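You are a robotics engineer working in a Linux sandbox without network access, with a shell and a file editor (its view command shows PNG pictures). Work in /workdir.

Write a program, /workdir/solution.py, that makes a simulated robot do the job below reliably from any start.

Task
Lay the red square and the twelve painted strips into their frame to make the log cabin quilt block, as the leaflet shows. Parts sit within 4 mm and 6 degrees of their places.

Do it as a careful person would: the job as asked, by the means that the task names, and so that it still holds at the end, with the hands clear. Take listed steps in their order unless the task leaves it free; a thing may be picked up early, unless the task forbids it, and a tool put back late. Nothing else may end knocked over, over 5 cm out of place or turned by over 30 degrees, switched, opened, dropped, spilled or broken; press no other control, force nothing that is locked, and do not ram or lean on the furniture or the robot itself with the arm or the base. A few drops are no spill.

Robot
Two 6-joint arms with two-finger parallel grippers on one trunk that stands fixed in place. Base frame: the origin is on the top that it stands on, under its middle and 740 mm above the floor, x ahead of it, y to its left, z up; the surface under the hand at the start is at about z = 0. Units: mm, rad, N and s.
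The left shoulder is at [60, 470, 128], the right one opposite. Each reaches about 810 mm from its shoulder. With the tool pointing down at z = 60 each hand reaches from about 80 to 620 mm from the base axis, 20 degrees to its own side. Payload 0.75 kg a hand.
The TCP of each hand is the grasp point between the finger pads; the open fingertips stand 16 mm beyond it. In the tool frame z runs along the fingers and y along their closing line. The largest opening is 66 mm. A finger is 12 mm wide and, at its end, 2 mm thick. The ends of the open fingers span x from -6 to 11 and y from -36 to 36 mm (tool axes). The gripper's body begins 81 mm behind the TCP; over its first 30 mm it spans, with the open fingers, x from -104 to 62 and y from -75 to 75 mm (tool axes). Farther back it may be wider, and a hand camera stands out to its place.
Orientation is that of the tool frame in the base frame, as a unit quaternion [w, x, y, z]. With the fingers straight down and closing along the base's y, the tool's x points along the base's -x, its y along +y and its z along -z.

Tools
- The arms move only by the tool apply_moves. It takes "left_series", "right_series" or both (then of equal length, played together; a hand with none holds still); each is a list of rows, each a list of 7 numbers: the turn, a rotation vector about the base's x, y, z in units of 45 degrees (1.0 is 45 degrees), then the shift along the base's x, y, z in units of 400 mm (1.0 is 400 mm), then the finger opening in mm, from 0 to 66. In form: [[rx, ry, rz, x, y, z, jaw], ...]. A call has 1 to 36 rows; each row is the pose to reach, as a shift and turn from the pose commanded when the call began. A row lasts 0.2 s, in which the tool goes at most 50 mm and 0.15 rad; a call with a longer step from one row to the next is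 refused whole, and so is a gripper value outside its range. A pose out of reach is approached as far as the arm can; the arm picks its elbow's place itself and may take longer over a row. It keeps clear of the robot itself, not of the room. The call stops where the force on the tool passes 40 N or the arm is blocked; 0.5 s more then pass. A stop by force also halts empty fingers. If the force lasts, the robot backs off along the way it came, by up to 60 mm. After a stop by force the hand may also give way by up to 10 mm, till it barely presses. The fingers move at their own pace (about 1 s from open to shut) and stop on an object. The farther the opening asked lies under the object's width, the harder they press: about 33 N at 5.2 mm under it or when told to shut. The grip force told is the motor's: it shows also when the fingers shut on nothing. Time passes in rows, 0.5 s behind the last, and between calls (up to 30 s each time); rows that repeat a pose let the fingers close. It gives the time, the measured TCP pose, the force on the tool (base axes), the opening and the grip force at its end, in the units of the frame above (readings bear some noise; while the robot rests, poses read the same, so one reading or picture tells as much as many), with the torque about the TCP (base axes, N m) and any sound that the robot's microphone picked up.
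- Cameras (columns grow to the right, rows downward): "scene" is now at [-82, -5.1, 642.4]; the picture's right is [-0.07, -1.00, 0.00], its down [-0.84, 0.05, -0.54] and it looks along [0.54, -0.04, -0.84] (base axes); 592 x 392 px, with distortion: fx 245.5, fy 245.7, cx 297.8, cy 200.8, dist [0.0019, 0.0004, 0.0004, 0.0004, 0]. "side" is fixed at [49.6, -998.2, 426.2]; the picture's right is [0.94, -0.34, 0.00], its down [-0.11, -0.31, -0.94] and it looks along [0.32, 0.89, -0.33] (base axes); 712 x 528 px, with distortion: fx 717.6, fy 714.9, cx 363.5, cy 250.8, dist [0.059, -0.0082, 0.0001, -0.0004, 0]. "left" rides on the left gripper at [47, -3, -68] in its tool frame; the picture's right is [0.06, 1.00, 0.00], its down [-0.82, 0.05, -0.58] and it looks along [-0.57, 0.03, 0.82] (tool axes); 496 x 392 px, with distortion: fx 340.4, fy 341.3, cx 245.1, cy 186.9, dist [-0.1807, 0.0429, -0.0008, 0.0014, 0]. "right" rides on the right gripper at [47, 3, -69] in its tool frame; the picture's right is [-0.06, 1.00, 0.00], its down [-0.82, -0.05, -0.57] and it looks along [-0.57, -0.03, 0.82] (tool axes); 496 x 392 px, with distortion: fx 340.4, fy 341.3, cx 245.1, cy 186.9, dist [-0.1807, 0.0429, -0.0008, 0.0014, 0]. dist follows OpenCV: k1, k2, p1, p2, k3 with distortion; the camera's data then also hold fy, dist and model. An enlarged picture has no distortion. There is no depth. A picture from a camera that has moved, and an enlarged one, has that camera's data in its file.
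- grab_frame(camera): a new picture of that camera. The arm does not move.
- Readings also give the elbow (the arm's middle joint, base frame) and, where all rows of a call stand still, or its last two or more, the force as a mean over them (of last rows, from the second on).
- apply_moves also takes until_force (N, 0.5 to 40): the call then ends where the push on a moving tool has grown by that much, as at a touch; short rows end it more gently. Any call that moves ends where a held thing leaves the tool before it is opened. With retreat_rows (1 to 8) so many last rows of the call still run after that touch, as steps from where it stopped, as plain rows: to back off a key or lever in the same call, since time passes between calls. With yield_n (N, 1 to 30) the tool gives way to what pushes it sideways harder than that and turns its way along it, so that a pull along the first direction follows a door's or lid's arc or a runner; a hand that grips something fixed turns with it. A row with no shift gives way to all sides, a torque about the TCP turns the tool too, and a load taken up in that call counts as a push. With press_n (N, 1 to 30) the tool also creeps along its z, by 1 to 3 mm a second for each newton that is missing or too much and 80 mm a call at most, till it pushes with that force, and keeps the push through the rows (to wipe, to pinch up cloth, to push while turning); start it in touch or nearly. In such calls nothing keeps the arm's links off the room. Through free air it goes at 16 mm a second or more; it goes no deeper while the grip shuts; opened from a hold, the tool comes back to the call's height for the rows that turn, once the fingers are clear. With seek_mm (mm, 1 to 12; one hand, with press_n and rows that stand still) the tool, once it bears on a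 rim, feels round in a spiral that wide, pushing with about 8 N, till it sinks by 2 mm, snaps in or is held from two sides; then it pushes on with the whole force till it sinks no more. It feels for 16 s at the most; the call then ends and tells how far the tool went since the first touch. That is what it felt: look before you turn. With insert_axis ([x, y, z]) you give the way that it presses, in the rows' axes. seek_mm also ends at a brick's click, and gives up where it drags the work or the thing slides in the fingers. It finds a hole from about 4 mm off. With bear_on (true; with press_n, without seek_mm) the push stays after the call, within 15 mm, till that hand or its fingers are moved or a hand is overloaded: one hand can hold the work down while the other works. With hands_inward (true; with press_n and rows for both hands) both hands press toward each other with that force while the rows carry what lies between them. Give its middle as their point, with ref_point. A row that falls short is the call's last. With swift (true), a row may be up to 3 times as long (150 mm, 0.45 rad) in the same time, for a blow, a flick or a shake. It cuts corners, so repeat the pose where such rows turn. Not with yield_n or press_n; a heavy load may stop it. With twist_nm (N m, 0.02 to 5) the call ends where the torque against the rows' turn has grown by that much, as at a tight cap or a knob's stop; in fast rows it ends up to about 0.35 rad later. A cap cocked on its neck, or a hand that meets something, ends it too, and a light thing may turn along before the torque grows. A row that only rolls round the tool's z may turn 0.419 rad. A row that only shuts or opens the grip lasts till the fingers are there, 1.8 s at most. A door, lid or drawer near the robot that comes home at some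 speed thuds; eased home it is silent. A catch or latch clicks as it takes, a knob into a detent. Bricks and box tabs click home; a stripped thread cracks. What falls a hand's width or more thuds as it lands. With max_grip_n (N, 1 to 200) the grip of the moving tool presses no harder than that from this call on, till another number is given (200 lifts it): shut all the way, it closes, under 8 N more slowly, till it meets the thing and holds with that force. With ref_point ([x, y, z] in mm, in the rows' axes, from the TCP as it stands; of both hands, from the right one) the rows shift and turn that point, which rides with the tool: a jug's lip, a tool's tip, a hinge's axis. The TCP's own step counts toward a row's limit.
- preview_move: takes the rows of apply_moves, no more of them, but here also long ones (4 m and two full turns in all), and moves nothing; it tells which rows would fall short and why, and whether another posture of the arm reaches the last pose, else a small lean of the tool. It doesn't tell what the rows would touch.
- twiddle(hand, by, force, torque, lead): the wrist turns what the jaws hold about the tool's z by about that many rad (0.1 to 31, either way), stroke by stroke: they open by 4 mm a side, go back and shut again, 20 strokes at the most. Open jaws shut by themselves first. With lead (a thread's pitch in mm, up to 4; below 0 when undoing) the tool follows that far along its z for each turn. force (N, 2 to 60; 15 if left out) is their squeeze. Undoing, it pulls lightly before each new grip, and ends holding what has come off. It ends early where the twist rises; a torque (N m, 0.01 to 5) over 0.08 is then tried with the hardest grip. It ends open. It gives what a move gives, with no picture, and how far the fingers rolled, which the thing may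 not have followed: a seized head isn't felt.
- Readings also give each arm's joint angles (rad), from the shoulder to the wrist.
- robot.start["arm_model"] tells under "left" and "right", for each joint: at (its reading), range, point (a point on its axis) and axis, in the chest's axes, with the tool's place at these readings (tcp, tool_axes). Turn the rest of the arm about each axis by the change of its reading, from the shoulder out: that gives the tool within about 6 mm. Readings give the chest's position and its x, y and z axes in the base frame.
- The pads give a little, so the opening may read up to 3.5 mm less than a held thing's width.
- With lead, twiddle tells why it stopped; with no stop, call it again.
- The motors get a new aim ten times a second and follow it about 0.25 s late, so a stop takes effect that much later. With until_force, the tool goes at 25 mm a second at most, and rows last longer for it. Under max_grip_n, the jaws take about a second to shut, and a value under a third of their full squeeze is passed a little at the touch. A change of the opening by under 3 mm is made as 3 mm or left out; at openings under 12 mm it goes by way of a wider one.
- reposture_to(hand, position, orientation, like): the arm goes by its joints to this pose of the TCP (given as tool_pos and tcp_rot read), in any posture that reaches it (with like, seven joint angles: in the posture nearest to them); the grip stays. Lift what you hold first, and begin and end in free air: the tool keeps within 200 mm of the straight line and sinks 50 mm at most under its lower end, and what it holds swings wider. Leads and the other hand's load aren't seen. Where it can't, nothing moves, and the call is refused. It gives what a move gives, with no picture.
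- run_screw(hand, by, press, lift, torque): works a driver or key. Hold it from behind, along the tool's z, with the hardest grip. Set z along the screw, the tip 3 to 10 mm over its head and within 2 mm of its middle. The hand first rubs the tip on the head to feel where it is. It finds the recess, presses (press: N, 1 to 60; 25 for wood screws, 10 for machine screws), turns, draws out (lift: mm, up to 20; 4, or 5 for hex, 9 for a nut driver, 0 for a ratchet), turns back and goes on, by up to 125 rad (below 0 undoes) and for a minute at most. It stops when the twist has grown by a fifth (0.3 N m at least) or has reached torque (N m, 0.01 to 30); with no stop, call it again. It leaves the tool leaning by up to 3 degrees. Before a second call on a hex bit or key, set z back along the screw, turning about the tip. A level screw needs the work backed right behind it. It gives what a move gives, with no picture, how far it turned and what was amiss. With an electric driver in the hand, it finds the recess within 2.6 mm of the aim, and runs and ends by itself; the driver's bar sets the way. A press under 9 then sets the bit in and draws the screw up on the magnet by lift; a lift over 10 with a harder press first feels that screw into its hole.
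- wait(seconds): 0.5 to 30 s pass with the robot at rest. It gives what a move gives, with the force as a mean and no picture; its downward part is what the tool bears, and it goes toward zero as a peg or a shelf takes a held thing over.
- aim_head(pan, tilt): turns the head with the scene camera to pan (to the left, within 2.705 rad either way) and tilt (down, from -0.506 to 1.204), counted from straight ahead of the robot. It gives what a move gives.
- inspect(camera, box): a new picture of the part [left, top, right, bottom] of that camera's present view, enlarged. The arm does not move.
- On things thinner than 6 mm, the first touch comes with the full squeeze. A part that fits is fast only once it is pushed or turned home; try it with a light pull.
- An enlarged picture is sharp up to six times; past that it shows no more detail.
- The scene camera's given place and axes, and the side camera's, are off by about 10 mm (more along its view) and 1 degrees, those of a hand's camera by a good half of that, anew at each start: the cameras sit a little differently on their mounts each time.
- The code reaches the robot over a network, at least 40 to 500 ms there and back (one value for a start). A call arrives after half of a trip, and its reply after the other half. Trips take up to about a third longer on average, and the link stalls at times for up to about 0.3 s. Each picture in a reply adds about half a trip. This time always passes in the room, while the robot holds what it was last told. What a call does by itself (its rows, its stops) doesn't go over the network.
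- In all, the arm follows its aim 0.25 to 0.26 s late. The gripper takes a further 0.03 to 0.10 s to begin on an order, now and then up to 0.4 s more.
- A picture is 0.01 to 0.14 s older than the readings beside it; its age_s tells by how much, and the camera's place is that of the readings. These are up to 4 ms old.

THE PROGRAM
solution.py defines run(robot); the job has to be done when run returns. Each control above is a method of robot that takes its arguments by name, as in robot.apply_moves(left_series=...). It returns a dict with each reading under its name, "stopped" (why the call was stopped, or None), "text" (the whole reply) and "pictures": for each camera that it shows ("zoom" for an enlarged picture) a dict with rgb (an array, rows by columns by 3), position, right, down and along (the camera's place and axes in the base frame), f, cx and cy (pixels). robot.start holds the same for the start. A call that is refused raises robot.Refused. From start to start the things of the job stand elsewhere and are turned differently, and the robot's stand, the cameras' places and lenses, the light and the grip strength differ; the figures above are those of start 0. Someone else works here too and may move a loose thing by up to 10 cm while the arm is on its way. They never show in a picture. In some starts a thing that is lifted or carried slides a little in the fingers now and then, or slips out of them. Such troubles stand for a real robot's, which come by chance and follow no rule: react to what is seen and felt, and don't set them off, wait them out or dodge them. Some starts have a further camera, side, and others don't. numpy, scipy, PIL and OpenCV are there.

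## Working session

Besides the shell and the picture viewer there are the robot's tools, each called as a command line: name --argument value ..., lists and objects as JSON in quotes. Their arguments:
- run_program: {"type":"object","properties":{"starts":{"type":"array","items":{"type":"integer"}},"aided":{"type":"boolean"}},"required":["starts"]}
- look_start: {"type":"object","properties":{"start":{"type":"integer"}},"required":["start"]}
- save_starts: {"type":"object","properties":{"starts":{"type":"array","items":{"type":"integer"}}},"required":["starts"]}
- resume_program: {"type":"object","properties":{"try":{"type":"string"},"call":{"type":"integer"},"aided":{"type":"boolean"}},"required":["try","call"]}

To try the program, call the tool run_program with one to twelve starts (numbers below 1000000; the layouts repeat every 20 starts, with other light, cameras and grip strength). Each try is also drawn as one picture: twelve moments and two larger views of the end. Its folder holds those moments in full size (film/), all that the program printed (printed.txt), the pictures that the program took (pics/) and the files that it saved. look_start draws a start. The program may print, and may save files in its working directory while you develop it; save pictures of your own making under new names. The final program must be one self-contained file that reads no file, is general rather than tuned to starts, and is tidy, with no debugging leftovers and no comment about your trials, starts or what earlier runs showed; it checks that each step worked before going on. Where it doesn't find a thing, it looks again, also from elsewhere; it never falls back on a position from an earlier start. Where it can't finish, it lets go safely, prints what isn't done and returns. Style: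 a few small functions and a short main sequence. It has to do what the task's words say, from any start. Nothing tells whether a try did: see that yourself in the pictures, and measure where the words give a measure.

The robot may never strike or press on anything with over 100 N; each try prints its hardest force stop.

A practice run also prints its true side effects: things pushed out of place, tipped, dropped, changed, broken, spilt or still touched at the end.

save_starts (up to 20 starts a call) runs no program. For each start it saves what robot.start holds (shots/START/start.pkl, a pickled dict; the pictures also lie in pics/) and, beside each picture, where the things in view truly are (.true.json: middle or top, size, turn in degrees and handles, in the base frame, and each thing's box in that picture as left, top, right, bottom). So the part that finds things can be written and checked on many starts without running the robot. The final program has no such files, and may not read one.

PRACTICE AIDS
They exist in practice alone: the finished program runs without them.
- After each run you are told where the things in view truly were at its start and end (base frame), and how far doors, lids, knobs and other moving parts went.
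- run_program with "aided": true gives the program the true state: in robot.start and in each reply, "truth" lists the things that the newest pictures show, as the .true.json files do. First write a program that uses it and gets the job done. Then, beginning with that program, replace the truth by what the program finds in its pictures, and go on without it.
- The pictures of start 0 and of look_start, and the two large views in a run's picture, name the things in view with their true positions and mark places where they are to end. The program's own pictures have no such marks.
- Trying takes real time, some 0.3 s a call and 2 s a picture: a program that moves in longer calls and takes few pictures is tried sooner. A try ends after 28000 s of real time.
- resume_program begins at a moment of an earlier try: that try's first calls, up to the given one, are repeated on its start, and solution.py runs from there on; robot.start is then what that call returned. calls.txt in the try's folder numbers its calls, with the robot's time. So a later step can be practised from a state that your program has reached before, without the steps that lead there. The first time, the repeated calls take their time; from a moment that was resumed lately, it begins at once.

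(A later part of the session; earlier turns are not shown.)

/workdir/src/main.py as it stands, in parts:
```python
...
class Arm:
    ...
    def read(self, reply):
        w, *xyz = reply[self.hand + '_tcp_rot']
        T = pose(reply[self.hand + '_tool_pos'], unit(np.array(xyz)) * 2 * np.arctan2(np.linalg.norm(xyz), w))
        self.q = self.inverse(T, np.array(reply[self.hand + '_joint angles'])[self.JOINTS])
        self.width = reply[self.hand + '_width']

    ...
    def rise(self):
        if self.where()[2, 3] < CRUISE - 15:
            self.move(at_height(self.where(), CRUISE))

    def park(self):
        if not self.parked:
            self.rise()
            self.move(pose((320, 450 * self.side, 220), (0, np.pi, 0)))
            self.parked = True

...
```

```bash
cd /workdir && ls && ls dev runs | head -80 && sed -n 1,420p src/main.py
```

```text
all.txt
dev
pics
runs
shots
solution.py
src
start0
dev:
a1.py
a2.py
arm1.py
build.sh
col1.py
dbg.py
e1.py
e2.py
e3.py
fitframe.py
lib0.py
res_005_start0.pkl
res_005_start13.pkl
sheet.py
t1.py
t2.py
t3.py
t4.py
t5.py
t6.py
t7.py
t8.py
t9.py
vis0.py
wrap.py

runs:
002_start0
003_start0
004_start0
005_start0
005_start13
006_start0
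006_start13
007_start101
007_start103
007_start105
007_start106
007_start107
007_start108
007_start109
007_start110
007_start111
007_start115
007_start117
007_start119
"""Lays the red square and the twelve strips into their frame as a log cabin block.

The scene camera finds the parts. The hand cameras measure them closely and calibrate the arms on the way.
Each strip is held by its upper edge, lowered beside its place, slid up to the block and let go.
Poses are 4 x 4 matrices in the base frame; units are mm and rad.
"""
from itertools import combinations, product

import cv2
import numpy as np
from scipy.linalg import block_diag
from scipy.spatial import ConvexHull

DEG = np.pi / 180
WIDE, THICK = 22, 15                    # cross-section of a strip
TABLE, BOARD, FLOOR = 0, 13, 23         # heights of the table, the board and the frame's floor
RIM = 9                                 # the frame's wall above its floor
DEPTH = 6                               # how far the fingertips reach down a part's sides
CRUISE = 80                             # height of the fingertips on the way

RED, CREAM, TEAL, YELLOW, BLUE, PINK, PURPLE, BROWN, BLACK, GREY = range(1, 11)
HSV_RANGES = {                          # in a picture balanced so that the board is grey 150
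    GREY: ((0, 360), (0, .1), (88, 190)),
    BLACK: ((0, 360), (0, .3), (0, 88)),
    BROWN: ((352, 392), (.17, .75), (25, 165)),
    CREAM: ((0, 360), (0, .13), (198, 999)),
    RED: ((338, 364), (.48, 1), (45, 999)),
    PINK: ((288, 338), (.12, .7), (60, 999)),
    PURPLE: ((238, 288), (.17, 1), (35, 999)),
    BLUE: ((204, 238), (.32, 1), (45, 999)),
    TEAL: ((165, 204), (.32, 1), (40, 999)),
    YELLOW: ((44, 70), (.4, 1), (70, 999))}


class Setback(Exception):
    """A step did not work; the scene has to be looked at anew."""


# ---------------------------------------------------------------- geometry

def pose(shift=(0, 0, 0), turn=(0, 0, 0)):
    T = np.eye(4)
    T[:3, :3] = cv2.Rodrigues(np.array(turn, float))[0]
    T[:3, 3] = shift
    return T


def spin(angle):
    return pose(turn=(0, 0, angle))


def inv(T):
    return np.linalg.inv(T)


def apply(T, X):
    return X @ T[:3, :3].T + T[:3, 3]


def moved(T, step):
    """T shifted by step[:3] and turned about its own origin by step[3:], in base axes."""
    out = pose(T[:3, 3] + step[:3], step[3:])
    out[:3, :3] = out[:3, :3] @ T[:3, :3]
    return out


def between(A, B):
    """The step that moves pose A to pose B."""
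    return np.concatenate([B[:3, 3] - A[:3, 3], cv2.Rodrigues(B[:3, :3] @ A[:3, :3].T)[0].ravel()])


def at_height(T, z):
    return pose((0, 0, z - T[2, 3])) @ T


def heading(T):
    return np.arctan2(T[1, 0], T[0, 0])


def unit(v):
    return v / np.linalg.norm(v, axis=-1, keepdims=True)


def slack(across, turn, up=0, tilt=0):
    """How far a pose may be off, in mm and degrees."""
    return np.array([across, across, up, tilt * DEG, tilt * DEG, turn * DEG])


class Solid:
    """A convex body with points along its longer edges."""

    def __init__(self, corners, spacing=3, shortest=3):
        self.corners = corners = np.array(corners, float)
        self.planes = np.unique(ConvexHull(corners).equations.round(5) + 0, axis=0)
        touches = abs(corners @ self.planes[:, :3].T + self.planes[:, 3]) < .02
        rows = []
        for f, g in combinations(range(len(self.planes)), 2):
            ends = corners[touches[:, f] & touches[:, g]]
            if len(ends) == 2 and (length := np.linalg.norm(ends[1] - ends[0])) > shortest:
                along = (ends[1] - ends[0]) / length
                rows += [[*(ends[0] + s * along), *along, f, g]
                         for s in np.linspace(1.5, length - 1.5, int(length / spacing) + 1)]
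        rows = np.array(rows)
        self.points, self.along, self.faces = rows[:, :3], rows[:, 3:6], rows[:, 6:].astype(int)

    def entry(self, eye, X):
        """Where the rays from the eye (0) through the points X (1) enter the body."""
        start = self.planes[:, :3] @ eye + self.planes[:, 3]
        slope = (X - eye) @ self.planes[:, :3].T
        t = -start / np.where(abs(slope) < 1e-9, 1e-9, slope)
        enter, leave = np.where(slope < 0, t, 0).max(1), np.where(slope >= 0, t, np.inf).min(1)
        return np.where(enter < leave, enter, np.inf)


class Thing:
    """A painted thing with its pose T (None while unknown) and the share of its edges that a picture bore out."""

    def __init__(self, name, colour, solids, T=None):
        self.name, self.colour, self.solids, self.T = name, colour, solids, T
        self.slack, self.match, self.seen = slack(0, 0), 0, 0

    def corners(self, T=None):
        return apply(self.T if T is None else T, np.concatenate([s.corners for s in self.solids]))


class Piece(Thing):
    """A part of the block; place is its pose in the frame, with x along it and y away from the middle."""

    def __init__(self, name, colour, size, place):
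        self.size, self.place, self.laid = np.array([*size, THICK]), place, False
        half = self.size / 2 - .3
        super().__init__(name, colour, [Solid(list(product(*zip(-half, half))))])
        self.turns = [spin(k * np.pi / 2) for k in ((0, 1, 2, 3) if size[0] == size[1] else (0, 2))]


def make_pieces():
    """The leaflet's order: the square, then round it by the right, far, left and near side."""
    pieces = [Piece('red square', RED, (2 * WIDE, 2 * WIDE), pose((0, 0, THICK / 2)))]
    low, high = np.full(2, -WIDE), np.full(2, WIDE)
    paints = dict(cream=CREAM, teal=TEAL, yellow=YELLOW, blue=BLUE, pink=PINK, purple=PURPLE)
    for k, (paint, kind) in enumerate(product(paints, ('short', 'long'))):
        out = np.array([(0, -1), (1, 0), (0, 1), (-1, 0)][k % 4])
        middle = (low + high + out * (high - low + WIDE)) / 2
        place = pose((*middle, THICK / 2), (0, 0, np.arctan2(-out[0], out[1])))
        pieces.append(Piece(f'{kind} {paint} strip', paints[paint], ((high - low) @ abs(out[::-1]), WIDE), place))
        low, high = low + WIDE * np.minimum(out, 0), high + WIDE * np.maximum(out, 0)
    return pieces


def make_frame():
    """Four mitred bars with a chamfer on the inside; the origin is the middle of the floor."""
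    profile = (88.5, 0), (88.5, RIM - 2), (90.5, RIM), (104.5, RIM), (104.5, 0)
    bar = np.array([(r, side * r, z) for r, z in profile for side in (1, -1)])
    return Thing('frame', BROWN, [Solid(apply(spin(k * np.pi / 2), bar), 4, 100) for k in range(4)])


def make_fingers(opening):
    """The outline of the fingers' ends; the origin lies between their tips."""
    wedge = [(x, y, 0) for x in (-4.5, 4.5) for y in (0, 5)] + [(x, y, -18) for x in (-11.1, 8.2) for y in (1.9, 12.7)]
    wedge = np.add(wedge, (0, opening / 2, 0))
    return Thing('fingers', BLACK, [Solid(wedge * (1, side, 1), .7, 6) for side in (1, -1)], np.eye(4))


# ---------------------------------------------------------------- pictures

class View:
    """A picture with its camera's pose T and a colour label for each pixel."""

    def __init__(self, picture, grey=None):
        self.f = np.array([picture['f'], picture.get('fy', picture['f'])])
        self.centre = np.array([picture['cx'], picture['cy']])
        self.dist = picture.get('dist', np.zeros(5))
        axes = np.transpose([picture['right'], picture['down'], picture['along']])
        self.T = pose(picture['position'], cv2.Rodrigues(axes)[0])
        self.raw = cv2.GaussianBlur(picture['rgb'].astype(np.float32), (0, 0), .7)
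        self.size = np.array(self.raw.shape[1::-1])
        self.grey = self.board_colour() if grey is None else grey
        rgb = self.raw * (150 / self.grey).astype(np.float32)
        self.rgb = np.where(self.raw > 248, rgb.max(2, keepdims=True), rgb)
        self.label = self.classify()

    def board_colour(self):
        """The commonest tint on the board."""
        uv = self.project(np.array(list(product(range(205, 550, 5), range(-420, 320, 5), [BOARD]))))
        u, v = uv[self.inside(uv)].astype(int).T
        rgb = self.raw[v, u]
        rgb = rgb[rgb.sum(1) > .6 * np.percentile(rgb.sum(1), 70)]
        tint = rgb / rgb.sum(1, keepdims=True)
        for _ in range(3):
            away = np.linalg.norm(tint - np.median(tint, 0), axis=1)
            rgb, tint = (a[away < np.percentile(away, 75)] for a in (rgb, tint))
        return np.median(rgb, 0)

    def classify(self):
        hue, sat, val = cv2.split(cv2.cvtColor(self.rgb, cv2.COLOR_RGB2HSV))
        label = np.zeros(hue.shape, np.uint8)
        for colour, (h, s, v) in HSV_RANGES.items():
            label[((hue - h[0]) % 360 <= h[1] - h[0]) & (s[0] <= sat) & (sat <= s[1]) & (v[0] <= val) & (val <= v[1])] = colour
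        black = (label == BLACK).astype(np.uint8)
        robot = cv2.dilate(cv2.morphologyEx(black, cv2.MORPH_OPEN, np.ones((13, 13))), np.ones((17, 17)))
        return np.where(black > robot, 0, label)

    def project(self, X):
        X = (X - self.T[:3, 3]) @ self.T[:3, :3]
        x, y = np.clip(X[..., :2] / np.maximum(X[..., 2:], 1), -1.6, 1.6).T
        k1, k2, p1, p2, _ = self.dist
        r = x * x + y * y
        gain = 1 + k1 * r + k2 * r * r
        bent = x * gain + 2 * p1 * x * y + p2 * (r + 2 * x * x), y * gain + p1 * (r + 2 * y * y) + 2 * p2 * x * y
        return np.array(bent).T * self.f + self.centre

    def inside(self, uv, margin=1):
        return ((uv >= margin) & (uv <= self.size - 1 - margin)).all(-1)

    def labels(self, uv):
        u, v = np.moveaxis(np.clip(uv.round().astype(int), 0, self.size - 1), -1, 0)
        return self.label[v, u]

    def colours(self, uv):
        return cv2.remap(self.rgb, uv.astype(np.float32), None, cv2.INTER_LINEAR, borderMode=cv2.BORDER_REPLICATE)

    def shows(self, thing):
        return any(self.inside(self.project(apply(thing.T, s.points)), 4).any() for s in thing.solids)

    def blank(self, thing):
        """Marks what the thing covers as hidden."""
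        hull = cv2.convexHull(self.project(apply(thing.T, thing.solids[0].points)).round().astype(np.int32))
        cv2.fillConvexPoly(self.label, hull, BLACK)


def first_hit(things, eye, X):
    """For each ray from the eye through X: which thing it meets first (-1 for none), and where."""
    nearest, who = np.full(len(X), np.inf), np.full(len(X), -1)
    for i, thing in enumerate(things):
        back = inv(thing.T)
        for solid in thing.solids:
            t = solid.entry(apply(back, eye), apply(back, X))
            who[t < nearest] = i
            nearest = np.minimum(nearest, t)
    return who, nearest


def outline(view, thing):
    """Points on a thing's silhouette and round its top: place, direction, way outward, whether on the top."""
    rows = []
    for solid in thing.solids:
        X, along = apply(thing.T, solid.points), solid.along @ thing.T[:3, :3].T
        normals = solid.planes[solid.faces, :3] @ thing.T[:3, :3].T
        sight = unit(X - view.T[:3, 3])
        facing = (normals * sight[:, None]).sum(2) < 0
        top = facing & (normals[..., 2] > .72) & (thing.colour < BROWN)
        keep = (top.any(1) | ((facing.sum(1) == 1) & (thing.colour != CREAM))) & view.inside(view.project(X), 4)
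        own = np.where(top.any(1), top.argmax(1), facing.argmax(1))
        face, other = normals[np.arange(len(X)), own], normals[np.arange(len(X)), 1 - own]
        leaving = other - face * (other * face).sum(1, keepdims=True)
        out = unit(np.cross(along, sight))
        out *= np.sign((out * leaving).sum(1, keepdims=True))
        rows.append(np.c_[X, along, out, top.any(1)][keep])
    return np.concatenate(rows)


def expected_edges(view, things, others, fine):
    """The outline points that nothing hides: owner, outline row, and whether the same paint goes on beyond."""
    eye, everything = view.T[:3, 3], things + others
    parts = [outline(view, thing) for thing in things]
    owner, rows = np.repeat(range(len(parts)), [len(p) for p in parts]), np.concatenate(parts)
    paint = np.array([thing.colour for thing in everything] + [0])
    X = rows[:, :3]
    pixel = rows[:, 6:9] * np.linalg.norm(X - eye, axis=1, keepdims=True) / view.f[0]
    who, where = (a.reshape(3, -1) for a in first_hit(everything, eye, np.r_[X + 2 * pixel, X - 2 * pixel, X + .01 * pixel]))
    crease = paint[who[0]] == paint[owner]
    keep = (who[1] == owner) & (where[2] > .995) & (~crease | ((rows[:, 9] > 0) & fine) | (paint[owner] == CREAM))
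    return owner[keep], rows[keep], crease[keep]


def step_along(view, line, tangent, colour, crease, s):
    """Where, at the places s on each line, the paint ends, and how clearly."""
    rgb = sum(view.colours(line + k * tangent[:, None]) for k in (-1.5, 0, 1.5)) / 3
    label, count = view.labels(line), len(s) - 12

    def at(a, k):
        return a[:, 6 + k:6 + k + count]

    before, here, after = (np.linalg.norm(at(rgb, k + 2) - at(rgb, k - 2), axis=2) for k in (-1, 0, 1))
    ok = (here >= before) & (here > after) & (here > 10) & (at(label, -4) == colour) & view.inside(at(line, 0), 3)
    ok &= np.where(crease & (colour != CREAM), at(rgb, -3).sum(2) > at(rgb, 3).sum(2), at(label, 4) != colour)
    ok &= (colour == BLACK) | ((at(label, 4) != BLACK) & (at(label, 6) != BLACK))
    score = ok * np.minimum(here, 60) * np.exp(-(s[6:-6] / s[-7]) ** 2)
    i, best = np.arange(len(line)), score.argmax(1)
    before, here, after, found = before[i, best], here[i, best], after[i, best], score[i, best] > 0
    offset = s[6 + best] + .25 * (after - before) / np.maximum(2 * here - after - before, 1e-6)
    return found * offset, found * np.minimum(here / 30, 1)


def find_edges(view, things, others, reach):
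    """Seeks each expected edge point within reach (px): owner, place, px per mm across the edge, offset, weight."""
    owner, rows, crease = expected_edges(view, things, others, reach <= 4)
    X = rows[:, :3]
    if not len(X):
        return owner, X, X, X[:, 0], X[:, 0]
    uv, colour = view.project(X), np.array([thing.colour for thing in things])[owner]
    slope = np.stack([view.project(X + .1 * axis) - uv for axis in np.eye(3)], 2) / .1
    tangent = unit(np.einsum('nij,nj->ni', slope, rows[:, 3:6]))
    normal = tangent[:, ::-1] * (1, -1)
    normal *= np.sign(np.einsum('ni,nij,nj->n', normal, slope, rows[:, 6:9]))[:, None]
    s = np.arange(-reach - 3, reach + 3.1, .5)
    offset, weight = step_along(view, uv[:, None] + s[:, None] * normal[:, None], tangent, colour[:, None], crease[:, None], s)
    hidden = (view.labels(uv - 3 * normal) == BLACK) | (view.labels(uv + 3 * normal) == BLACK)
    keep = (weight > 0) | ~hidden | (colour == BLACK)
    return [a[keep] for a in (owner, X, np.einsum('ni,nij->nj', normal, slope), offset, weight)]


def fit(view, things, reaches, others=(), camera=np.zeros((6, 6))):
    """Moves the things (within their slack) and the camera (within that covariance) onto the picture's edges.

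    The others only hide edges. Returns the camera's remaining covariance.
    """
    root = block_diag(*[np.diag(t.slack + 1e-7) for t in things], np.linalg.cholesky(camera + 1e-14 * np.eye(6)))
    movers = things + [view]
    priors = [m.T for m in movers]
    for reach in reaches:
        owner, X, slope, offset, weight = find_edges(view, things, list(others), reach)
        origins = np.array([m.T[:3, 3] for m in movers])
        J = np.zeros((len(X), len(movers), 6))
        J[np.arange(len(X)), owner] = np.c_[slope, np.cross(X - origins[owner], slope)]
        J[:, -1] = -np.c_[slope, np.cross(X - origins[-1], slope)]
        J = J.reshape(len(X), len(root)) @ root
        away = np.linalg.solve(root, np.concatenate([between(T, m.T) for T, m in zip(priors, movers)]))
        step = np.zeros(len(root))
        for scale in (reach, reach / 2, reach / 4, reach / 4):
            trust = weight / (1 + ((offset - J @ step) / scale) ** 2) / 4
            H = J.T * trust @ J + np.eye(len(root))
            step = np.linalg.solve(H, J.T @ (trust * offset) - away)
        for mover, part in zip(movers, (root @ step).reshape(-1, 6)):
            mover.T = moved(mover.T, part)
    good = (weight > 0) & (abs(offset - J @ step) < 1.2)
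    for i, thing in enumerate(things):
        thing.seen = good[owner == i].sum()
        thing.match = thing.seen / max(1, (owner == i).sum())
    return (root @ np.linalg.solve(H, root.T))[-6:, -6:]


def swing(view, things, span=54):
    """Turns a poorly known camera until the things roughly cover their colours in the picture."""
    solids = [(t, s, s.corners.mean(0)) for t in things for s in t.solids]
    X = np.concatenate([apply(t.T, middle + .8 * (s.points[::5] - middle)) for t, s, middle in solids])
    colour = np.concatenate([np.full(len(s.points[::5]), t.colour) for t, s, _ in solids])
    near = view.inside(view.project(X), -span)
    uv, colour = view.project(X[near]) - view.centre, colour[near]
    shifts = np.array(list(product(range(-span, span + 1, 3), repeat=2)))
    best = (-np.inf,)
    for roll, zoom in product(np.arange(-8, 9, 2) * DEG, (.92, 1, 1.08)):
        spun = zoom * uv @ spin(roll)[:2, :2].T + view.centre + shifts[:, None]
        seen = view.labels(spun)
        score = (view.inside(spun) * np.where(seen == colour, 1, np.where(seen == BLACK, 0, -.5))).sum(1)
        best = max(best, (score.max(), roll, zoom, *shifts[score.argmax()]))
    _, roll, zoom, du, dv = best
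    depth = np.median(np.linalg.norm(X[near] - view.T[:3, 3], axis=1))
    view.T = view.T @ pose((0, 0, depth * (1 - 1 / zoom)), (dv / view.f[0], -du / view.f[0], -roll))


def search(views, thing, others):
    """Lays the thing's shape on its colour as seen from above; yields the likeliest flat poses."""
    level = FLOOR + 5 if thing.colour == BROWN else BOARD + (THICK if thing.colour == CREAM else THICK / 2)
    grid = np.moveaxis(np.mgrid[40:590:2, -660:560:2, level:level + 1][..., 0], 0, -1)
    paint = np.zeros(grid.shape[:2], np.float32)
    for view in views:
        uv = view.project(grid)
        hits = view.inside(uv) & (view.labels(uv) == thing.colour)
        hits[hits] = first_hit([t for t in others if t.colour == thing.colour], view.T[:3, 3], grid[hits])[0] < 0
        paint[hits] = 1
    paint, scores = cv2.GaussianBlur(paint, (0, 0), 2), []
    angles = np.arange(0, 90 if thing.colour in (RED, BROWN) else 180, 4) * DEG - np.pi / 4
    for angle in angles:
        shape = np.zeros((171, 171), np.float32)
        for solid in thing.solids:
            corners = apply(spin(angle), solid.corners)[:, 1::-1] / 2 + 85
            cv2.fillConvexPoly(shape, cv2.convexHull(corners.round().astype(np.int32)), 1)
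        halo = cv2.dilate(shape, np.ones((15, 15))) - cv2.dilate(shape, np.ones((9, 9)))
        scores.append(cv2.filter2D(paint, -1, shape / shape.sum() - halo / halo.sum(), borderType=cv2.BORDER_CONSTANT))
    best, turn = np.max(scores, 0), np.argmax(scores, 0)
    for _ in range(3):
        _, score, _, (j, i) = cv2.minMaxLoc(best)
        if score > .25:
            yield pose(grid[i, j], (0, 0, angles[turn[i, j]]))
        cv2.circle(best, (j, i), 20, 0, -1)


def ground(view, piece, frame):
    """The height of the surface under a piece: the frame's floor, else the board if there is grey round it."""
    if abs(apply(inv(frame.T), piece.T[:3, 3])[:2]).max() < 88:
        return FLOOR
    ring = apply(piece.T, (piece.size / 2 + (15, 15, 0)) * list(product((-1, -.5, 0, .5, 1), (-1, 1), [-1])))
    return BOARD if (view.labels(view.project(ring)) == GREY).sum() >= 2 else TABLE


def pin_down(view, piece, others, reach):
    """Finds how a piece lies near its supposed pose: flat, tilted or on its side. The frame is first of the others."""
    eye, ray = view.T[:3, 3], piece.T[:3, 3] - view.T[:3, 3]
    flat = pose(eye + ray * (ground(view, piece, others[0]) + THICK / 2 - eye[2]) / ray[2], (0, 0, heading(piece.T)))
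    tilts = (0, 0), (25, 0), (-25, 0), (0, 20), (0, -20), (90, 0)
    guesses = [(flat, slack(8, 8), .1), (piece.T, slack(8, 8, 8, 8), 0)]
    guesses += [(flat @ pose(turn=(roll * DEG, pitch * DEG, 0)), slack(8, 8, 8, 8), 0) for roll, pitch in tilts]
    results = []
    for piece.T, piece.slack, bonus in guesses:
        fit(view, [piece], (reach, reach / 2, 4, 2.5, 2.5), others)
        results.append((piece.match + bonus, piece.match, piece.seen, piece.T, piece.slack / 3))
        if piece.match + bonus > .97:
            break
    _, piece.match, piece.seen, piece.T, piece.slack = max(results, key=lambda result: result[0])
    return piece.match > .6 and piece.seen > 15


# ---------------------------------------------------------------- arms

class Arm:
    """An arm that is moved by its true fingertip pose: it makes up for joint friction and calibrates itself."""

    JOINTS = [0, 1, 3, 4, 5, 6]
    FRICTION = np.array([5.5, 11, 6, 1.6, 1.5, 4.5]) / 1000     # how far a joint stays behind its aim
```

```bash
cd /workdir && sed -n 420,900p src/main.py; cat dev/wrap.py; cat dev/build.sh
```

```text
    FRICTION = np.array([5.5, 11, 6, 1.6, 1.5, 4.5]) / 1000     # how far a joint stays behind its aim
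    FINEST = np.array([1.6, 2.2, 3, 1.5, 1.5, 4]) / 1000        # the least step worth asking of it

    def __init__(self, robot, hand):
        self.robot, self.hand, self.side = robot, hand, 1 if hand == 'left' else -1
        model, chest = robot.start['arm_model'][hand], np.array(robot.start['chest position'])
        self.zero, axes, self.limits, points = (np.array(model[k])[self.JOINTS] for k in ('at', 'axis', 'range', 'point'))
        self.axes, self.points = unit(axes), points + chest
        self.tool = pose(model['tcp'] + chest, cv2.Rodrigues(np.transpose(model['tool_axes']))[0])
        self.read(robot.start)
        self.sag, self.way = np.array([0, 0, .023, 0, 0, 0]), np.zeros(6)
        self.aim, self.jaw, self.held, self.hold, self.parked = self.q - self.sag, 66, None, None, False
        self.offsets, self.base, self.tip, self.fix = np.zeros(6), np.eye(4), pose((3.5, 0, 17)), np.zeros(6)
        self.doubt = np.diag(np.r_[np.full(6, .04), slack(10, 1, 3, .3), slack(2, .5, 2, .5)] ** 2)
        self.find_mount()

    def find_mount(self):
        """Measures from the fingers' outline where the camera sits."""
        view = View(self.robot.start['pictures'][self.hand])
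        view.T = inv(self.where()) @ view.T
        fit(view, [make_fingers(self.width)], (45, 25, 12, 6, 3, 2.5), camera=np.diag(slack(8, .3, 8, .3) ** 2))
        self.mount, self.grey = view.T, view.grey

    def forward(self, q):
        """The tool's pose at these joint angles, and its Jacobian."""
        T, axes, points = np.eye(4), [], []
        for axis, point, angle in zip(self.axes, self.points, q - self.zero):
            axes.append(T[:3, :3] @ axis)
            points.append(apply(T, point))
            turn = pose(turn=axis * angle)
            turn[:3, 3] = point - apply(turn, point)
            T = T @ turn
        T = T @ self.tool
        return T, np.c_[np.cross(axes, T[:3, 3] - points), axes].T

    def inverse(self, goal, q):
        for _ in range(15):
            T, J = self.forward(q)
            step = np.linalg.solve(J, between(T, goal))
            q = q + step / max(1, abs(step).max() / .4)
            q[2] = max(q[2], .1)
            if abs(step).max() < 1e-4:
                break
        return q

    def where(self):
        """The true pose of the fingertips."""
        return moved(self.base @ self.forward(self.q + self.offsets)[0] @ self.tip, self.fix)

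    def joints_for(self, T):
        """The joint readings that put the fingertips at T."""
        goal = inv(self.base) @ moved(T, -self.fix) @ inv(self.tip)
        x, y, _ = goal[:3, 3] - self.points[0]
        waist = -self.side * np.arctan2(y, x)
        roll = waist + self.side * np.arctan2(-T[0, 1], T[1, 1])
        q = self.inverse(goal, np.array([waist, .3, 1.2, 0, 1.5, roll])) - self.offsets
        q[5] = (q[5] + np.pi) % (2 * np.pi) - np.pi
        return q

    def strain(self, T):
        """How awkward it is to work at T and above it; infinite out of reach or too near the things behind the board."""
        body = apply(T, np.array(list(product((-108, 60), (-75, 75), (-98, -128)))))
        if (body[:, 0] > 585 + .7 * body[:, 2]).any() or body[:, 2].min() < 22:
            return np.inf
        low, high = self.joints_for(T), self.joints_for(at_height(T, CRUISE))
        if low[2] < .4 or high[2] < .22 or (low < self.limits[:, 0] + .15).any() or (low > self.limits[:, 1] - .15).any():
            return np.inf
        return 8 * max(0, .6 - low[2]) + .1 * abs(low[5])

    def read(self, reply):
        w, *xyz = reply[self.hand + '_tcp_rot']
        T = pose(reply[self.hand + '_tool_pos'], unit(np.array(xyz)) * 2 * np.arctan2(np.linalg.norm(xyz), w))
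        self.q = self.inverse(T, np.array(reply[self.hand + '_joint angles'])[self.JOINTS])
        self.width = reply[self.hand + '_width']

    def play(self, aims):
        """Sends joint aims as rows; a stop is a setback."""
        for first in range(0, len(aims), 36):
            start, part = self.forward(self.aim)[0], aims[first:first + 36]
            steps = [between(start, self.forward(q)[0]) for q in part]
            rows = [np.r_[step[3:] / (45 * DEG), step[:3] / 400, self.jaw].tolist() for step in steps]
            reply = self.robot.apply_moves(**{self.hand + '_series': rows})
            self.read(reply)
            self.aim = part[-1]
            if reply['stopped']:
                self.aim = self.q - self.sag + self.way * self.FRICTION
                raise Setback(f'the {self.hand} arm stopped: {reply["stopped"]}')

    def line_to(self, goal):
        """Joint angles along a straight line with a soft start and end."""
        start, end = self.forward(self.q)[0][:3, 3], self.forward(goal)[0][:3, 3]
        length, turn = np.linalg.norm(end - start), abs(goal - self.q) @ (.5, .2, .2, 1, .5, 1)
        count, path = int(max(length / 27, turn / .08, np.sqrt(length / 3))) + 1, [self.q]
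        for share in (1 - np.cos(np.linspace(0, np.pi, count + 1)[1:])) / 2:
            q = self.q + share * (goal - self.q)
            T = self.forward(q)[0]
            T[:3, 3] = start + share * (end - start)
            path.append(self.inverse(T, q))

    def step_to(self, goal):
        """One move, with each joint's aim led by its friction; the wrist makes up for joints that stay."""
        stay = abs(goal - self.q) < self.FINEST
        J = self.forward(goal)[1] * np.array([1, 1, 1, 120, 120, 120])[:, None]
        rest = np.where(stay, goal - self.q, 0)
        goal = goal - rest
        goal[3:5] += np.linalg.lstsq(J[:, 3:5], J @ rest, rcond=None)[0]
        path = self.line_to(goal)
        apart = abs(goal - path) > self.FINEST
        active, last = apart.any(0), len(path) - 1 - apart[::-1].argmax(0)
        self.way = np.where(active, np.sign(goal - path[last, range(6)]), self.way)
        aims = np.where(active, path[1:] - self.sag + self.way * self.FRICTION, self.aim)
        self.play([*aims, aims[-1]])
        gain = np.where(abs(goal - path[0]) > .1, 1, .6)
        self.sag = np.clip(self.sag + active * gain * (self.q - goal), -.07, .07)

    def move(self, T, within=None, tries=6):
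        """Goes to T; with a tolerance, corrects until the fingertips are that near. Returns the miss in mm."""
        goal, self.parked = self.joints_for(T), False
        for _ in range(tries if within else 1):
            self.step_to(goal)
            error = between(self.where(), T)
            miss = np.linalg.norm(error * (1, 1, .8, 50, 50, 50))
            if within and miss < within:
                break
        return miss

    def set_jaw(self, opening):
        self.jaw = opening
        self.play([self.aim] * 2)

    def rise(self):
        if self.where()[2, 3] < CRUISE - 15:
            self.move(at_height(self.where(), CRUISE))

    def park(self):
        if not self.parked:
            self.rise()
            self.move(pose((320, 450 * self.side, 220), (0, np.pi, 0)))
            self.parked = True

    def view(self):
        view = View(self.robot.grab_frame(camera=self.hand)['pictures'][self.hand], self.grey)
        view.T = self.where() @ self.mount
        return view

    def sensitivity(self):
        """How the camera's pose changes with the joint offsets, the base and the tip."""
        def shifted(point):
            return np.block([[np.eye(3), np.cross(point - camera, np.eye(3)).T], [np.zeros((3, 3)), np.eye(3)]])

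        tip, (tool, J) = self.where(), self.forward(self.q + self.offsets)
        camera = (tip @ self.mount)[:3, 3]
        return np.c_[shifted(tool[:3, 3]) @ J, shifted(np.zeros(3)), shifted(tip[:3, 3]) @ np.kron(np.eye(2), tip[:3, :3])]

    def sight(self, view, things):
        """Fits the picture to the things and learns from it where the arm truly is (a Kalman update)."""
        self.fix, G = np.zeros(6), self.sensitivity()
        prior = G @ self.doubt @ G.T + np.diag(slack(.6, .25, .6, .25) ** 2)
        view.T = expected = self.where() @ self.mount
        if np.trace(prior[:3, :3]) > 15 ** 2:
            swing(view, things)
        things = [thing for thing in things if view.shows(thing)]
        if not things:
            return False
        before = [thing.T for thing in things]
        left = fit(view, things, (18, 10, 6, 4, 2.5, 2.5), camera=prior)
        for thing, T in zip(things, before):
            if thing.match < .5:
                thing.T = T
        if sum(thing.seen for thing in things if thing.match > .6) < 40:
            view.T = expected
            return False
        gain = self.doubt @ G.T @ np.linalg.inv(prior)
        change = gain @ between(expected, view.T)
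        self.doubt = self.doubt - gain @ (prior - left) @ gain.T
        self.offsets = self.offsets + change[:6]
        self.base, self.tip = pose(change[6:9], change[9:12]) @ self.base, self.tip @ pose(change[12:15], change[15:])
        self.fix = between(self.where(), view.T @ inv(self.mount))
        return True


# ---------------------------------------------------------------- the job

def grips(piece):
    """Ways to hold a piece, the best first: their cost and the fingertips' pose on the piece."""
    options = []
    for lean, share in product((0, 10, -10, 20, -20, 30, -30), (0, .15, -.15, .3, -.3)):
        height = THICK / 2 - DEPTH + 2 * abs(np.sin(lean * DEG))
        options.append(((lean / 13) ** 2 + (share / .18) ** 2, pose((share * piece.size[0], 0, height), (0, np.pi + lean * DEG, 0))))
    return sorted(options, key=lambda option: option[0])


def easiest(arm, piece, T, grip):
    """The least strain with which the arm holds the piece at T, and the turn of the piece that gives it."""
    return min(((arm.strain(T @ turn @ grip), turn) for turn in piece.turns), key=lambda option: option[0])


class Job:
    """What is known of the scene, and the steps of the work."""

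    def __init__(self, robot):
        self.robot, self.frame, self.pieces = robot, make_frame(), make_pieces()
        self.arms = [Arm(robot, 'right'), Arm(robot, 'left')]
        self.overview = self.scene_fix = self.builder = None

    def things(self, but=None):
        return [t for t in [self.frame] + self.pieces if t.T is not None and t is not but]

    def use(self, arm):
        for other in self.arms:
            if other is not arm:
                other.park()
        arm.rise()

    def scene_views(self):
        """Three enlarged pictures that cover the board."""
        self.use(None)
        if self.overview is None:
            self.robot.aim_head(pan=-.12, tilt=.95)
            self.overview = View(self.robot.grab_frame(camera='scene')['pictures']['scene'])
        views = []
        for y in (280, -50, -380):
            uv = self.overview.project(np.array(list(product((90, 610), (y - 240, y + 240), [BOARD]))))
            box = np.r_[np.maximum(uv.min(0), 0), np.minimum(uv.max(0), self.overview.size)].astype(int).tolist()
            views.append(View(self.robot.inspect(camera='scene', box=box)['pictures']['zoom'], self.overview.grey))
        return views

    def find_frame(self, views):
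        """Finds the frame; the first time, its known size also sets the scene camera right."""
        frame, first = self.frame, self.scene_fix is None
        for view in views * (not first):
            view.T = self.scene_fix @ view.T
        T = next(search(views, frame, []), None)
        if T is None:
            raise Setback('the frame is not in sight')
        view, frame.T, frame.slack = best_view(views, T), at_height(T, FLOOR), slack(30, 5)
        given = view.T
        fit(view, [frame], (10, 6, 4, 2.5, 2.5), camera=first * np.diag(slack(8, .6, 8, .6) ** 2))
        if frame.match < .5:
            raise Setback('the frame is not clear')
        if first:
            self.scene_fix, view.T = view.T @ inv(given), given
            for view in views:
                view.T = self.scene_fix @ view.T
        frame.slack = slack(2, .7)

    def find_pieces(self, views, pieces):
        """Finds these pieces, the longer of each colour first; those that are not seen get no pose."""
        for piece in pieces:
            piece.T = None
        for piece in reversed(pieces):
            for piece.T in search(views, piece, self.things()):
                if pin_down(best_view(views, piece.T), piece, self.things(piece), 10):
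                    break
            else:
                piece.T = None

    def survey(self):
        views = self.scene_views()
        self.find_frame(views)
        for piece in self.pieces:
            if piece.laid:
                piece.T = self.frame.T @ piece.place
        self.find_pieces(views, [piece for piece in self.pieces if not piece.laid])
        self.builder = None

    def look(self, arm):
        """Takes a picture with the hand camera and measures the held piece, the arm and what lies round."""
        view = arm.view()
        if piece := arm.held:
            piece.T, piece.slack = arm.where() @ arm.hold, slack(3, 2, 3, 3)
            fit(view, [piece], (25, 12, 6, 3, 2.5))
            if piece.match < .5:
                raise Setback(f'the {piece.name} is not well in hand')
            arm.hold = inv(arm.where()) @ piece.T
            view.blank(piece)
        arm.sight(view, self.things(arm.held))
        return view

    def watch(self, arm, target, turn=0):
        """Looks at a point of the table from well above."""
        way = target[:2] - arm.points[0, :2]
        spot = arm.points[0, :2] + unit(way) * min(np.linalg.norm(way) - 50, 500)
        self.use(arm)
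        arm.jaw = 66
        arm.move(pose((*spot, 160), (0, 0, np.arctan2(way[1], way[0]) + turn)) @ pose(turn=(0, np.pi, 0)))
        return self.look(arm)

    def calibrate(self):
        for arm in reversed(self.arms):
            for target, turn in ((self.frame.T[:3, 3], 0), (np.array([400, 280 * arm.side - 50]), 1.5), (self.frame.T[:3, 3], -1)):
                self.watch(arm, target, turn * arm.side)

    def misfit(self, piece):
        """How far a piece is from its place, in the place's axes."""
        offs = [between(np.eye(4), inv(self.frame.T @ piece.place) @ piece.T @ turn) for turn in piece.turns]
        return min(offs, key=lambda off: np.linalg.norm(off[3:]))

    def check_block(self, arm):
        view = self.watch(arm, self.frame.T[:3, 3])
        if self.frame.match < .6:
            raise Setback('the frame has moved')
        for piece in self.pieces:
            if piece.laid and piece.match < .7:
                pin_down(view, piece, self.things(piece), 12)
        self.builder = arm

    def relay_pose(self, piece):
        return pose((135, 0, TABLE + THICK / 2), (0, 0, np.pi / 2))

    def plan(self, arm, piece, source, target):
        """The cheapest way for this arm to carry the piece from source to target: cost and grip."""
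        best = np.inf, None
        for cost, grip in grips(piece):
            if cost < best[0] and (cost := cost + easiest(arm, piece, source, grip)[0]) < best[0]:
                if (cost := cost + easiest(arm, piece, target, grip)[0]) < best[0]:
                    best = cost, grip
        return best

    def pick(self, arm, piece, grip):
        self.use(arm)
        arm.jaw = 66
        grip = easiest(arm, piece, piece.T, grip)[1] @ grip
        arm.move(at_height(piece.T @ grip, CRUISE))
        view = self.look(arm)
        if piece.match < .8 and not pin_down(view, piece, self.things(piece), 25):
            raise Setback(f'the {piece.name} is not where it was')
        arm.jaw = piece.size[1] + 13
        arm.move(piece.T @ pose((0, 0, DEPTH + 8)) @ grip, 2.5, 3)
        arm.move(piece.T @ grip, 1.5)
        arm.set_jaw(0)
        if not -5 < arm.width - piece.size[1] < 3:
            raise Setback(f'the fingers missed the {piece.name}')
        arm.held, arm.hold = piece, inv(arm.where()) @ piece.T
        arm.hold[1, 3] = 0
        arm.rise()

    def release(self, arm):
        piece = arm.held
        piece.T, arm.held = arm.where() @ arm.hold, None
        arm.set_jaw(min(66, arm.width + 12))
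        arm.rise()

    def put_aside(self, arm):
        piece = arm.held
        target = self.relay_pose(piece)
        target = target @ easiest(arm, piece, target, inv(arm.hold))[1]
        arm.move(at_height(target @ inv(arm.hold), CRUISE))
        arm.move(pose((0, 0, 14)) @ target @ inv(arm.hold))
        arm.move(pose((0, 0, 1)) @ target @ inv(arm.hold), 2.5, 3)
        self.release(arm)
        piece.T, piece.slack = target, slack(4, 3)

    def lay(self, arm):
        piece = arm.held
        turn = easiest(arm, piece, self.frame.T @ piece.place, inv(arm.hold))[1]

        def at(along, out, up):
            return self.frame.T @ piece.place @ pose((along, out, up)) @ turn @ inv(arm.hold)

        outer = piece.colour in (PINK, PURPLE)
        arm.move(at_height(at(0, 4, 0), CRUISE))
        self.look(arm)
        if self.frame.match < .5:
            raise Setback('the frame has moved')
        arm.move(at(0, 4, 21), 2.5, 3)
        self.look(arm)
        depth = THICK / 2 - inv(arm.hold)[2, 3]
        along = self.lengthwise(piece)
        arm.move(at(along, 4, 11.5), 1.3)
        arm.move(at(along, -2 if piece.colour == PURPLE else -1 if outer else -.3, 11.5), 1.2)
        arm.move(at(along, -.5 if outer else 0, depth + 1.5), 2, 2)
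        self.release(arm)
        piece.T, piece.slack, piece.laid = self.frame.T @ piece.place, slack(2, 2), True

    def lengthwise(self, piece):
        """A strip that ends at one wall keeps a little away from it."""
        middle = (piece.place[:3, 3] @ piece.place[:3, 0])
        return -1.2 * np.sign(round(middle)) if abs(middle) + piece.size[0] / 2 > 87 else 0

    def bring(self, piece):
        """Lays a piece, by way of the other arm where no one arm reaches both ends of the way."""
        place, relay = self.frame.T @ piece.place, self.relay_pose(piece)
        direct = min(((*self.plan(arm, piece, piece.T, place), arm) for arm in self.arms), key=lambda p: p[0] + (p[2] is not self.builder))
        first = min(((*self.plan(arm, piece, piece.T, relay), arm) for arm in self.arms), key=lambda p: p[0])
        second = min(((*self.plan(arm, piece, relay, place), arm) for arm in self.arms), key=lambda p: p[0] + (p[2] is not self.builder))
        if direct[0] > first[0] + second[0] + 4:
            self.pick(first[2], piece, first[1])
            self.put_aside(first[2])
            direct = second
        if direct[1] is None:
            raise Setback(f'the {piece.name} is out of reach')
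        arm = direct[2]
        if self.builder is not arm:
            self.check_block(arm)
        self.pick(arm, piece, direct[1])
        self.lay(arm)
        self.check_block(arm)


def best_view(views, T):
    return min(views, key=lambda view: np.linalg.norm(view.project(T[:3, 3]) / view.size - .5))


def run(robot):
    job = Job(robot)
    job.survey()
    job.calibrate()
    for piece in job.pieces:
        for _ in range(3):
            try:
                if piece.T is None:
                    raise Setback(f'the {piece.name} is not in sight')
                job.bring(piece)
                break
            except Setback as setback:
                print(setback)
                for arm in job.arms:
                    if arm.held and arm.width > 10:
                        job.put_aside(arm)
                    elif arm.jaw == 0:
                        arm.held = None
                        arm.set_jaw(40)
                job.survey()
    job.use(None)


# ---- development wrapper
import pickle as _pk, time as _time, traceback as _tb
np.set_printoptions(precision=1, suppress=True, linewidth=200)
_D = np.array([1, 1, 1, DEG, DEG, DEG])
class _Rec:
    def __init__(s, robot):
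        s.robot, s.start, s.Refused, s.log, s.n, s.truth = robot, robot.start, robot.Refused, [], 0, {}
        s.t = 0
    def __getattr__(s, name):
        def call(**kw):
            r = getattr(s.robot, name)(**kw)
            s.n += 1
            s.t = r.get('t', s.t)
            for t in r.get('truth') or []: s.truth[t['name'].replace('center', 'red').replace('quilt block ', '')] = t
            c = {k: v for k, v in r.items() if k != 'pictures'}
            c['pictures'] = {k: {a: b for a, b in p.items() if a != 'rgb'} for k, p in (r.get('pictures') or {}).items()}
            s.log.append((name, kw, c))
            return r
        return call
_R = [None]
def _say(*a): print(f'[{_R[0].n} {_R[0].t:.0f}s]', *a)
def _hook(cls, name, after):
    old = getattr(cls, name)
    def new(self, *a, **k):
        n0 = _R[0].n
        out = old(self, *a, **k)
        after(self, out, _R[0].n - n0, *a, **k)
        return out
    setattr(cls, name, new)
def _sh(n): return ''.join(w[:1] if w in ('short', 'long') else w[:3] for w in n.split()[:2]) if 'strip' in n else n[:5]
def _show(t): return f'{_sh(t.name)} ' + ('None' if t.T is None else f'{t.T[:3,3]} {heading(t.T)/DEG:.1f} tilt {np.arccos(min(1,abs(t.T[2,2])))/DEG:.0f} m{t.match:.2f}')
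def _survey(job, out, n, *a, **k):
    for t in [job.frame] + job.pieces:
        tr = _R[0].truth.get(t.name)
        _say('  survey', _show(t), '' if tr is None or t.T is None else f'err {t.T[:3,3]-tr["centre"]}')
_hook(Job, 'survey', _survey)
_old_sight = Arm.sight
def _sight(arm, view, things, *a, **k):
    arm.fix = np.zeros(6); T0 = arm.where()
    ok = _old_sight(arm, view, things, *a, **k)
    _say('  sight', arm.hand, ok, 'at', arm.where()[:3, 3], 'innov', between(T0, arm.where()) / _D, 'fix', arm.fix / _D,
         ' '.join(f'{_sh(t.name)}:{t.seen}/{t.match:.2f}' for t in things if view.shows(t)))
    if arm.held:
        g = inv(arm.hold)
        _say('    hold', g[:3, 3], 'rot', cv2.Rodrigues(arm.hold[:3, :3] @ (np.diag([-1, 1, -1.]) if arm.hold[1, 1] > 0 else np.diag([1, -1, -1.])))[0].ravel() / DEG, f'm {arm.held.seen}/{arm.held.match:.2f} w {arm.width}')
    return ok
Arm.sight = _sight
_hook(Arm, 'move', lambda arm, out, n, T, within=None, tries=0, **k: within and _say('    move', arm.hand, T[:3, 3], 'n', n, 'err', between(T, arm.where()) / _D))
_hook(Arm, 'set_jaw', lambda arm, out, n, o: _say('    jaw', o, arm.width))
_hook(Job, 'pick', lambda job, out, n, arm, piece, grip, *a: _say('PICKED', arm.hand, _show(piece), 'grip', grip[:3, 3], f'lean {np.arcsin(grip[0,2])/DEG:.0f}', 'hold', inv(arm.hold)[:3, 3]))
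def _blk(job, out, n, *a, **k):
    _say('BLOCK', _show(job.frame), ' '.join(f'{_sh(p.name)}{(job.misfit(p)/_D)[[0,1,2,5]]}' for p in job.pieces if p.laid))
_hook(Job, 'check_block', _blk)
_run = run
def run(robot):
    _R[0] = rec = _Rec(robot)
    t0 = _time.process_time()
    try:
        _run(rec)
    except Exception:
        _tb.print_exc(file=__import__('sys').stdout)
    _say('cpu', _time.process_time() - t0)
    if not getattr(robot, 'replay', False):
        _pk.dump(dict(start=robot.start, log=rec.log), open('rec.pkl', 'wb'))
cd /workdir; cat src/main.py dev/wrap.py > solution.py; python -c "import solution"
```

```bash
cd /workdir && python - <<'E'
import re
s=open('src/main.py').read()
s=s.replace("""                other.park()
        arm.rise()
""","""                other.park()
        if arm:
            arm.rise()
""")
open('src/main.py','w').write(s)
E
sh dev/build.sh; grep -n "^0 \|^start\|layout" all.txt | head -5; head -20 all.txt
```

```text
--- 0 ['scene', 'right', 'left', 'side'] [308.2, 173.7, 256.2] [326.6, -131.9, 224.2] [-0.065, 0.995] [-82.   -5.1 642.4] 245.5 [0.1, -0.1, 128.1]
    quilt block frame [390.0, -90.0, 23.0] [209.0, 209.0, 19.0] 90.0 0 [13.0, 32.0]
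    center square [280.0, 235.0, 21.0] [44.0, 44.0, 15.0] 137.0 0 [13.0, 28.0]
    short cream strip [294.0, -331.0, 21.0] [44.0, 22.0, 15.0] -93.0 0 [13.0, 28.0]
    long cream strip [253.0, 299.0, 21.0] [66.0, 22.0, 15.0] 164.0 0 [13.0, 28.0]
    short teal strip [203.0, -69.0, 21.0] [66.0, 22.0, 15.0] -32.0 0 [13.0, 28.0]
    long teal strip [461.0, -518.0, 21.0] [88.0, 22.0, 15.0] 39.0 0 [13.0, 28.0]
    short yellow strip [495.0, 76.0, 21.0] [88.0, 22.0, 15.0] -22.0 0 [13.0, 28.0]
    long yellow strip [334.0, -265.0, 21.0] [110.0, 22.0, 15.0] -90.0 0 [13.0, 28.0]
    short blue strip [435.0, 135.0, 21.0] [110.0, 22.0, 15.0] -178.0 0 [13.0, 28.0]
    long blue strip [400.0, -375.0, 21.0] [132.0, 22.0, 15.0] -167.0 0 [13.0, 28.0]
    short pink strip [479.0, 218.0, 21.0] [132.0, 22.0, 15.0] -49.0 0 [13.0, 28.0]
    long pink strip [450.0, -315.0, 21.0] [154.0, 22.0, 15.0] 179.0 0 [13.0, 28.0]
    short purple strip [348.0, 332.0, 21.0] [154.0, 22.0, 15.0] 99.0 0 [13.0, 28.0]
    long purple strip [405.0, -425.0, 21.0] [176.0, 22.0, 15.0] 179.0 0 [13.0, 28.0]
    barn quilt project board [375.0, -90.0, 7.0] [880.0, 380.0, 13.0] -90.0 0 [0.0, 13.0]
    log cabin leaflet [690.0, -90.0, 133.0] [420.0, 193.0, 265.0] -90.0 0 [0.0, 265.0]
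--- 1 ['scene', 'right', 'left', 'side'] [340.7, 243.0, 270.0] [279.7, -67.0, 271.9] [0.04, 0.939] [-77.8   3.3 646.9] 265.7 [-0.0, -0.1, 127.9]
    quilt block frame [314.0, 34.0, 23.0] [209.0, 209.0, 19.0] 4.0 0 [13.0, 32.0]
    center square [204.0, 218.0, 21.0] [44.0, 44.0, 15.0] 32.0 0 [13.0, 28.0]
```

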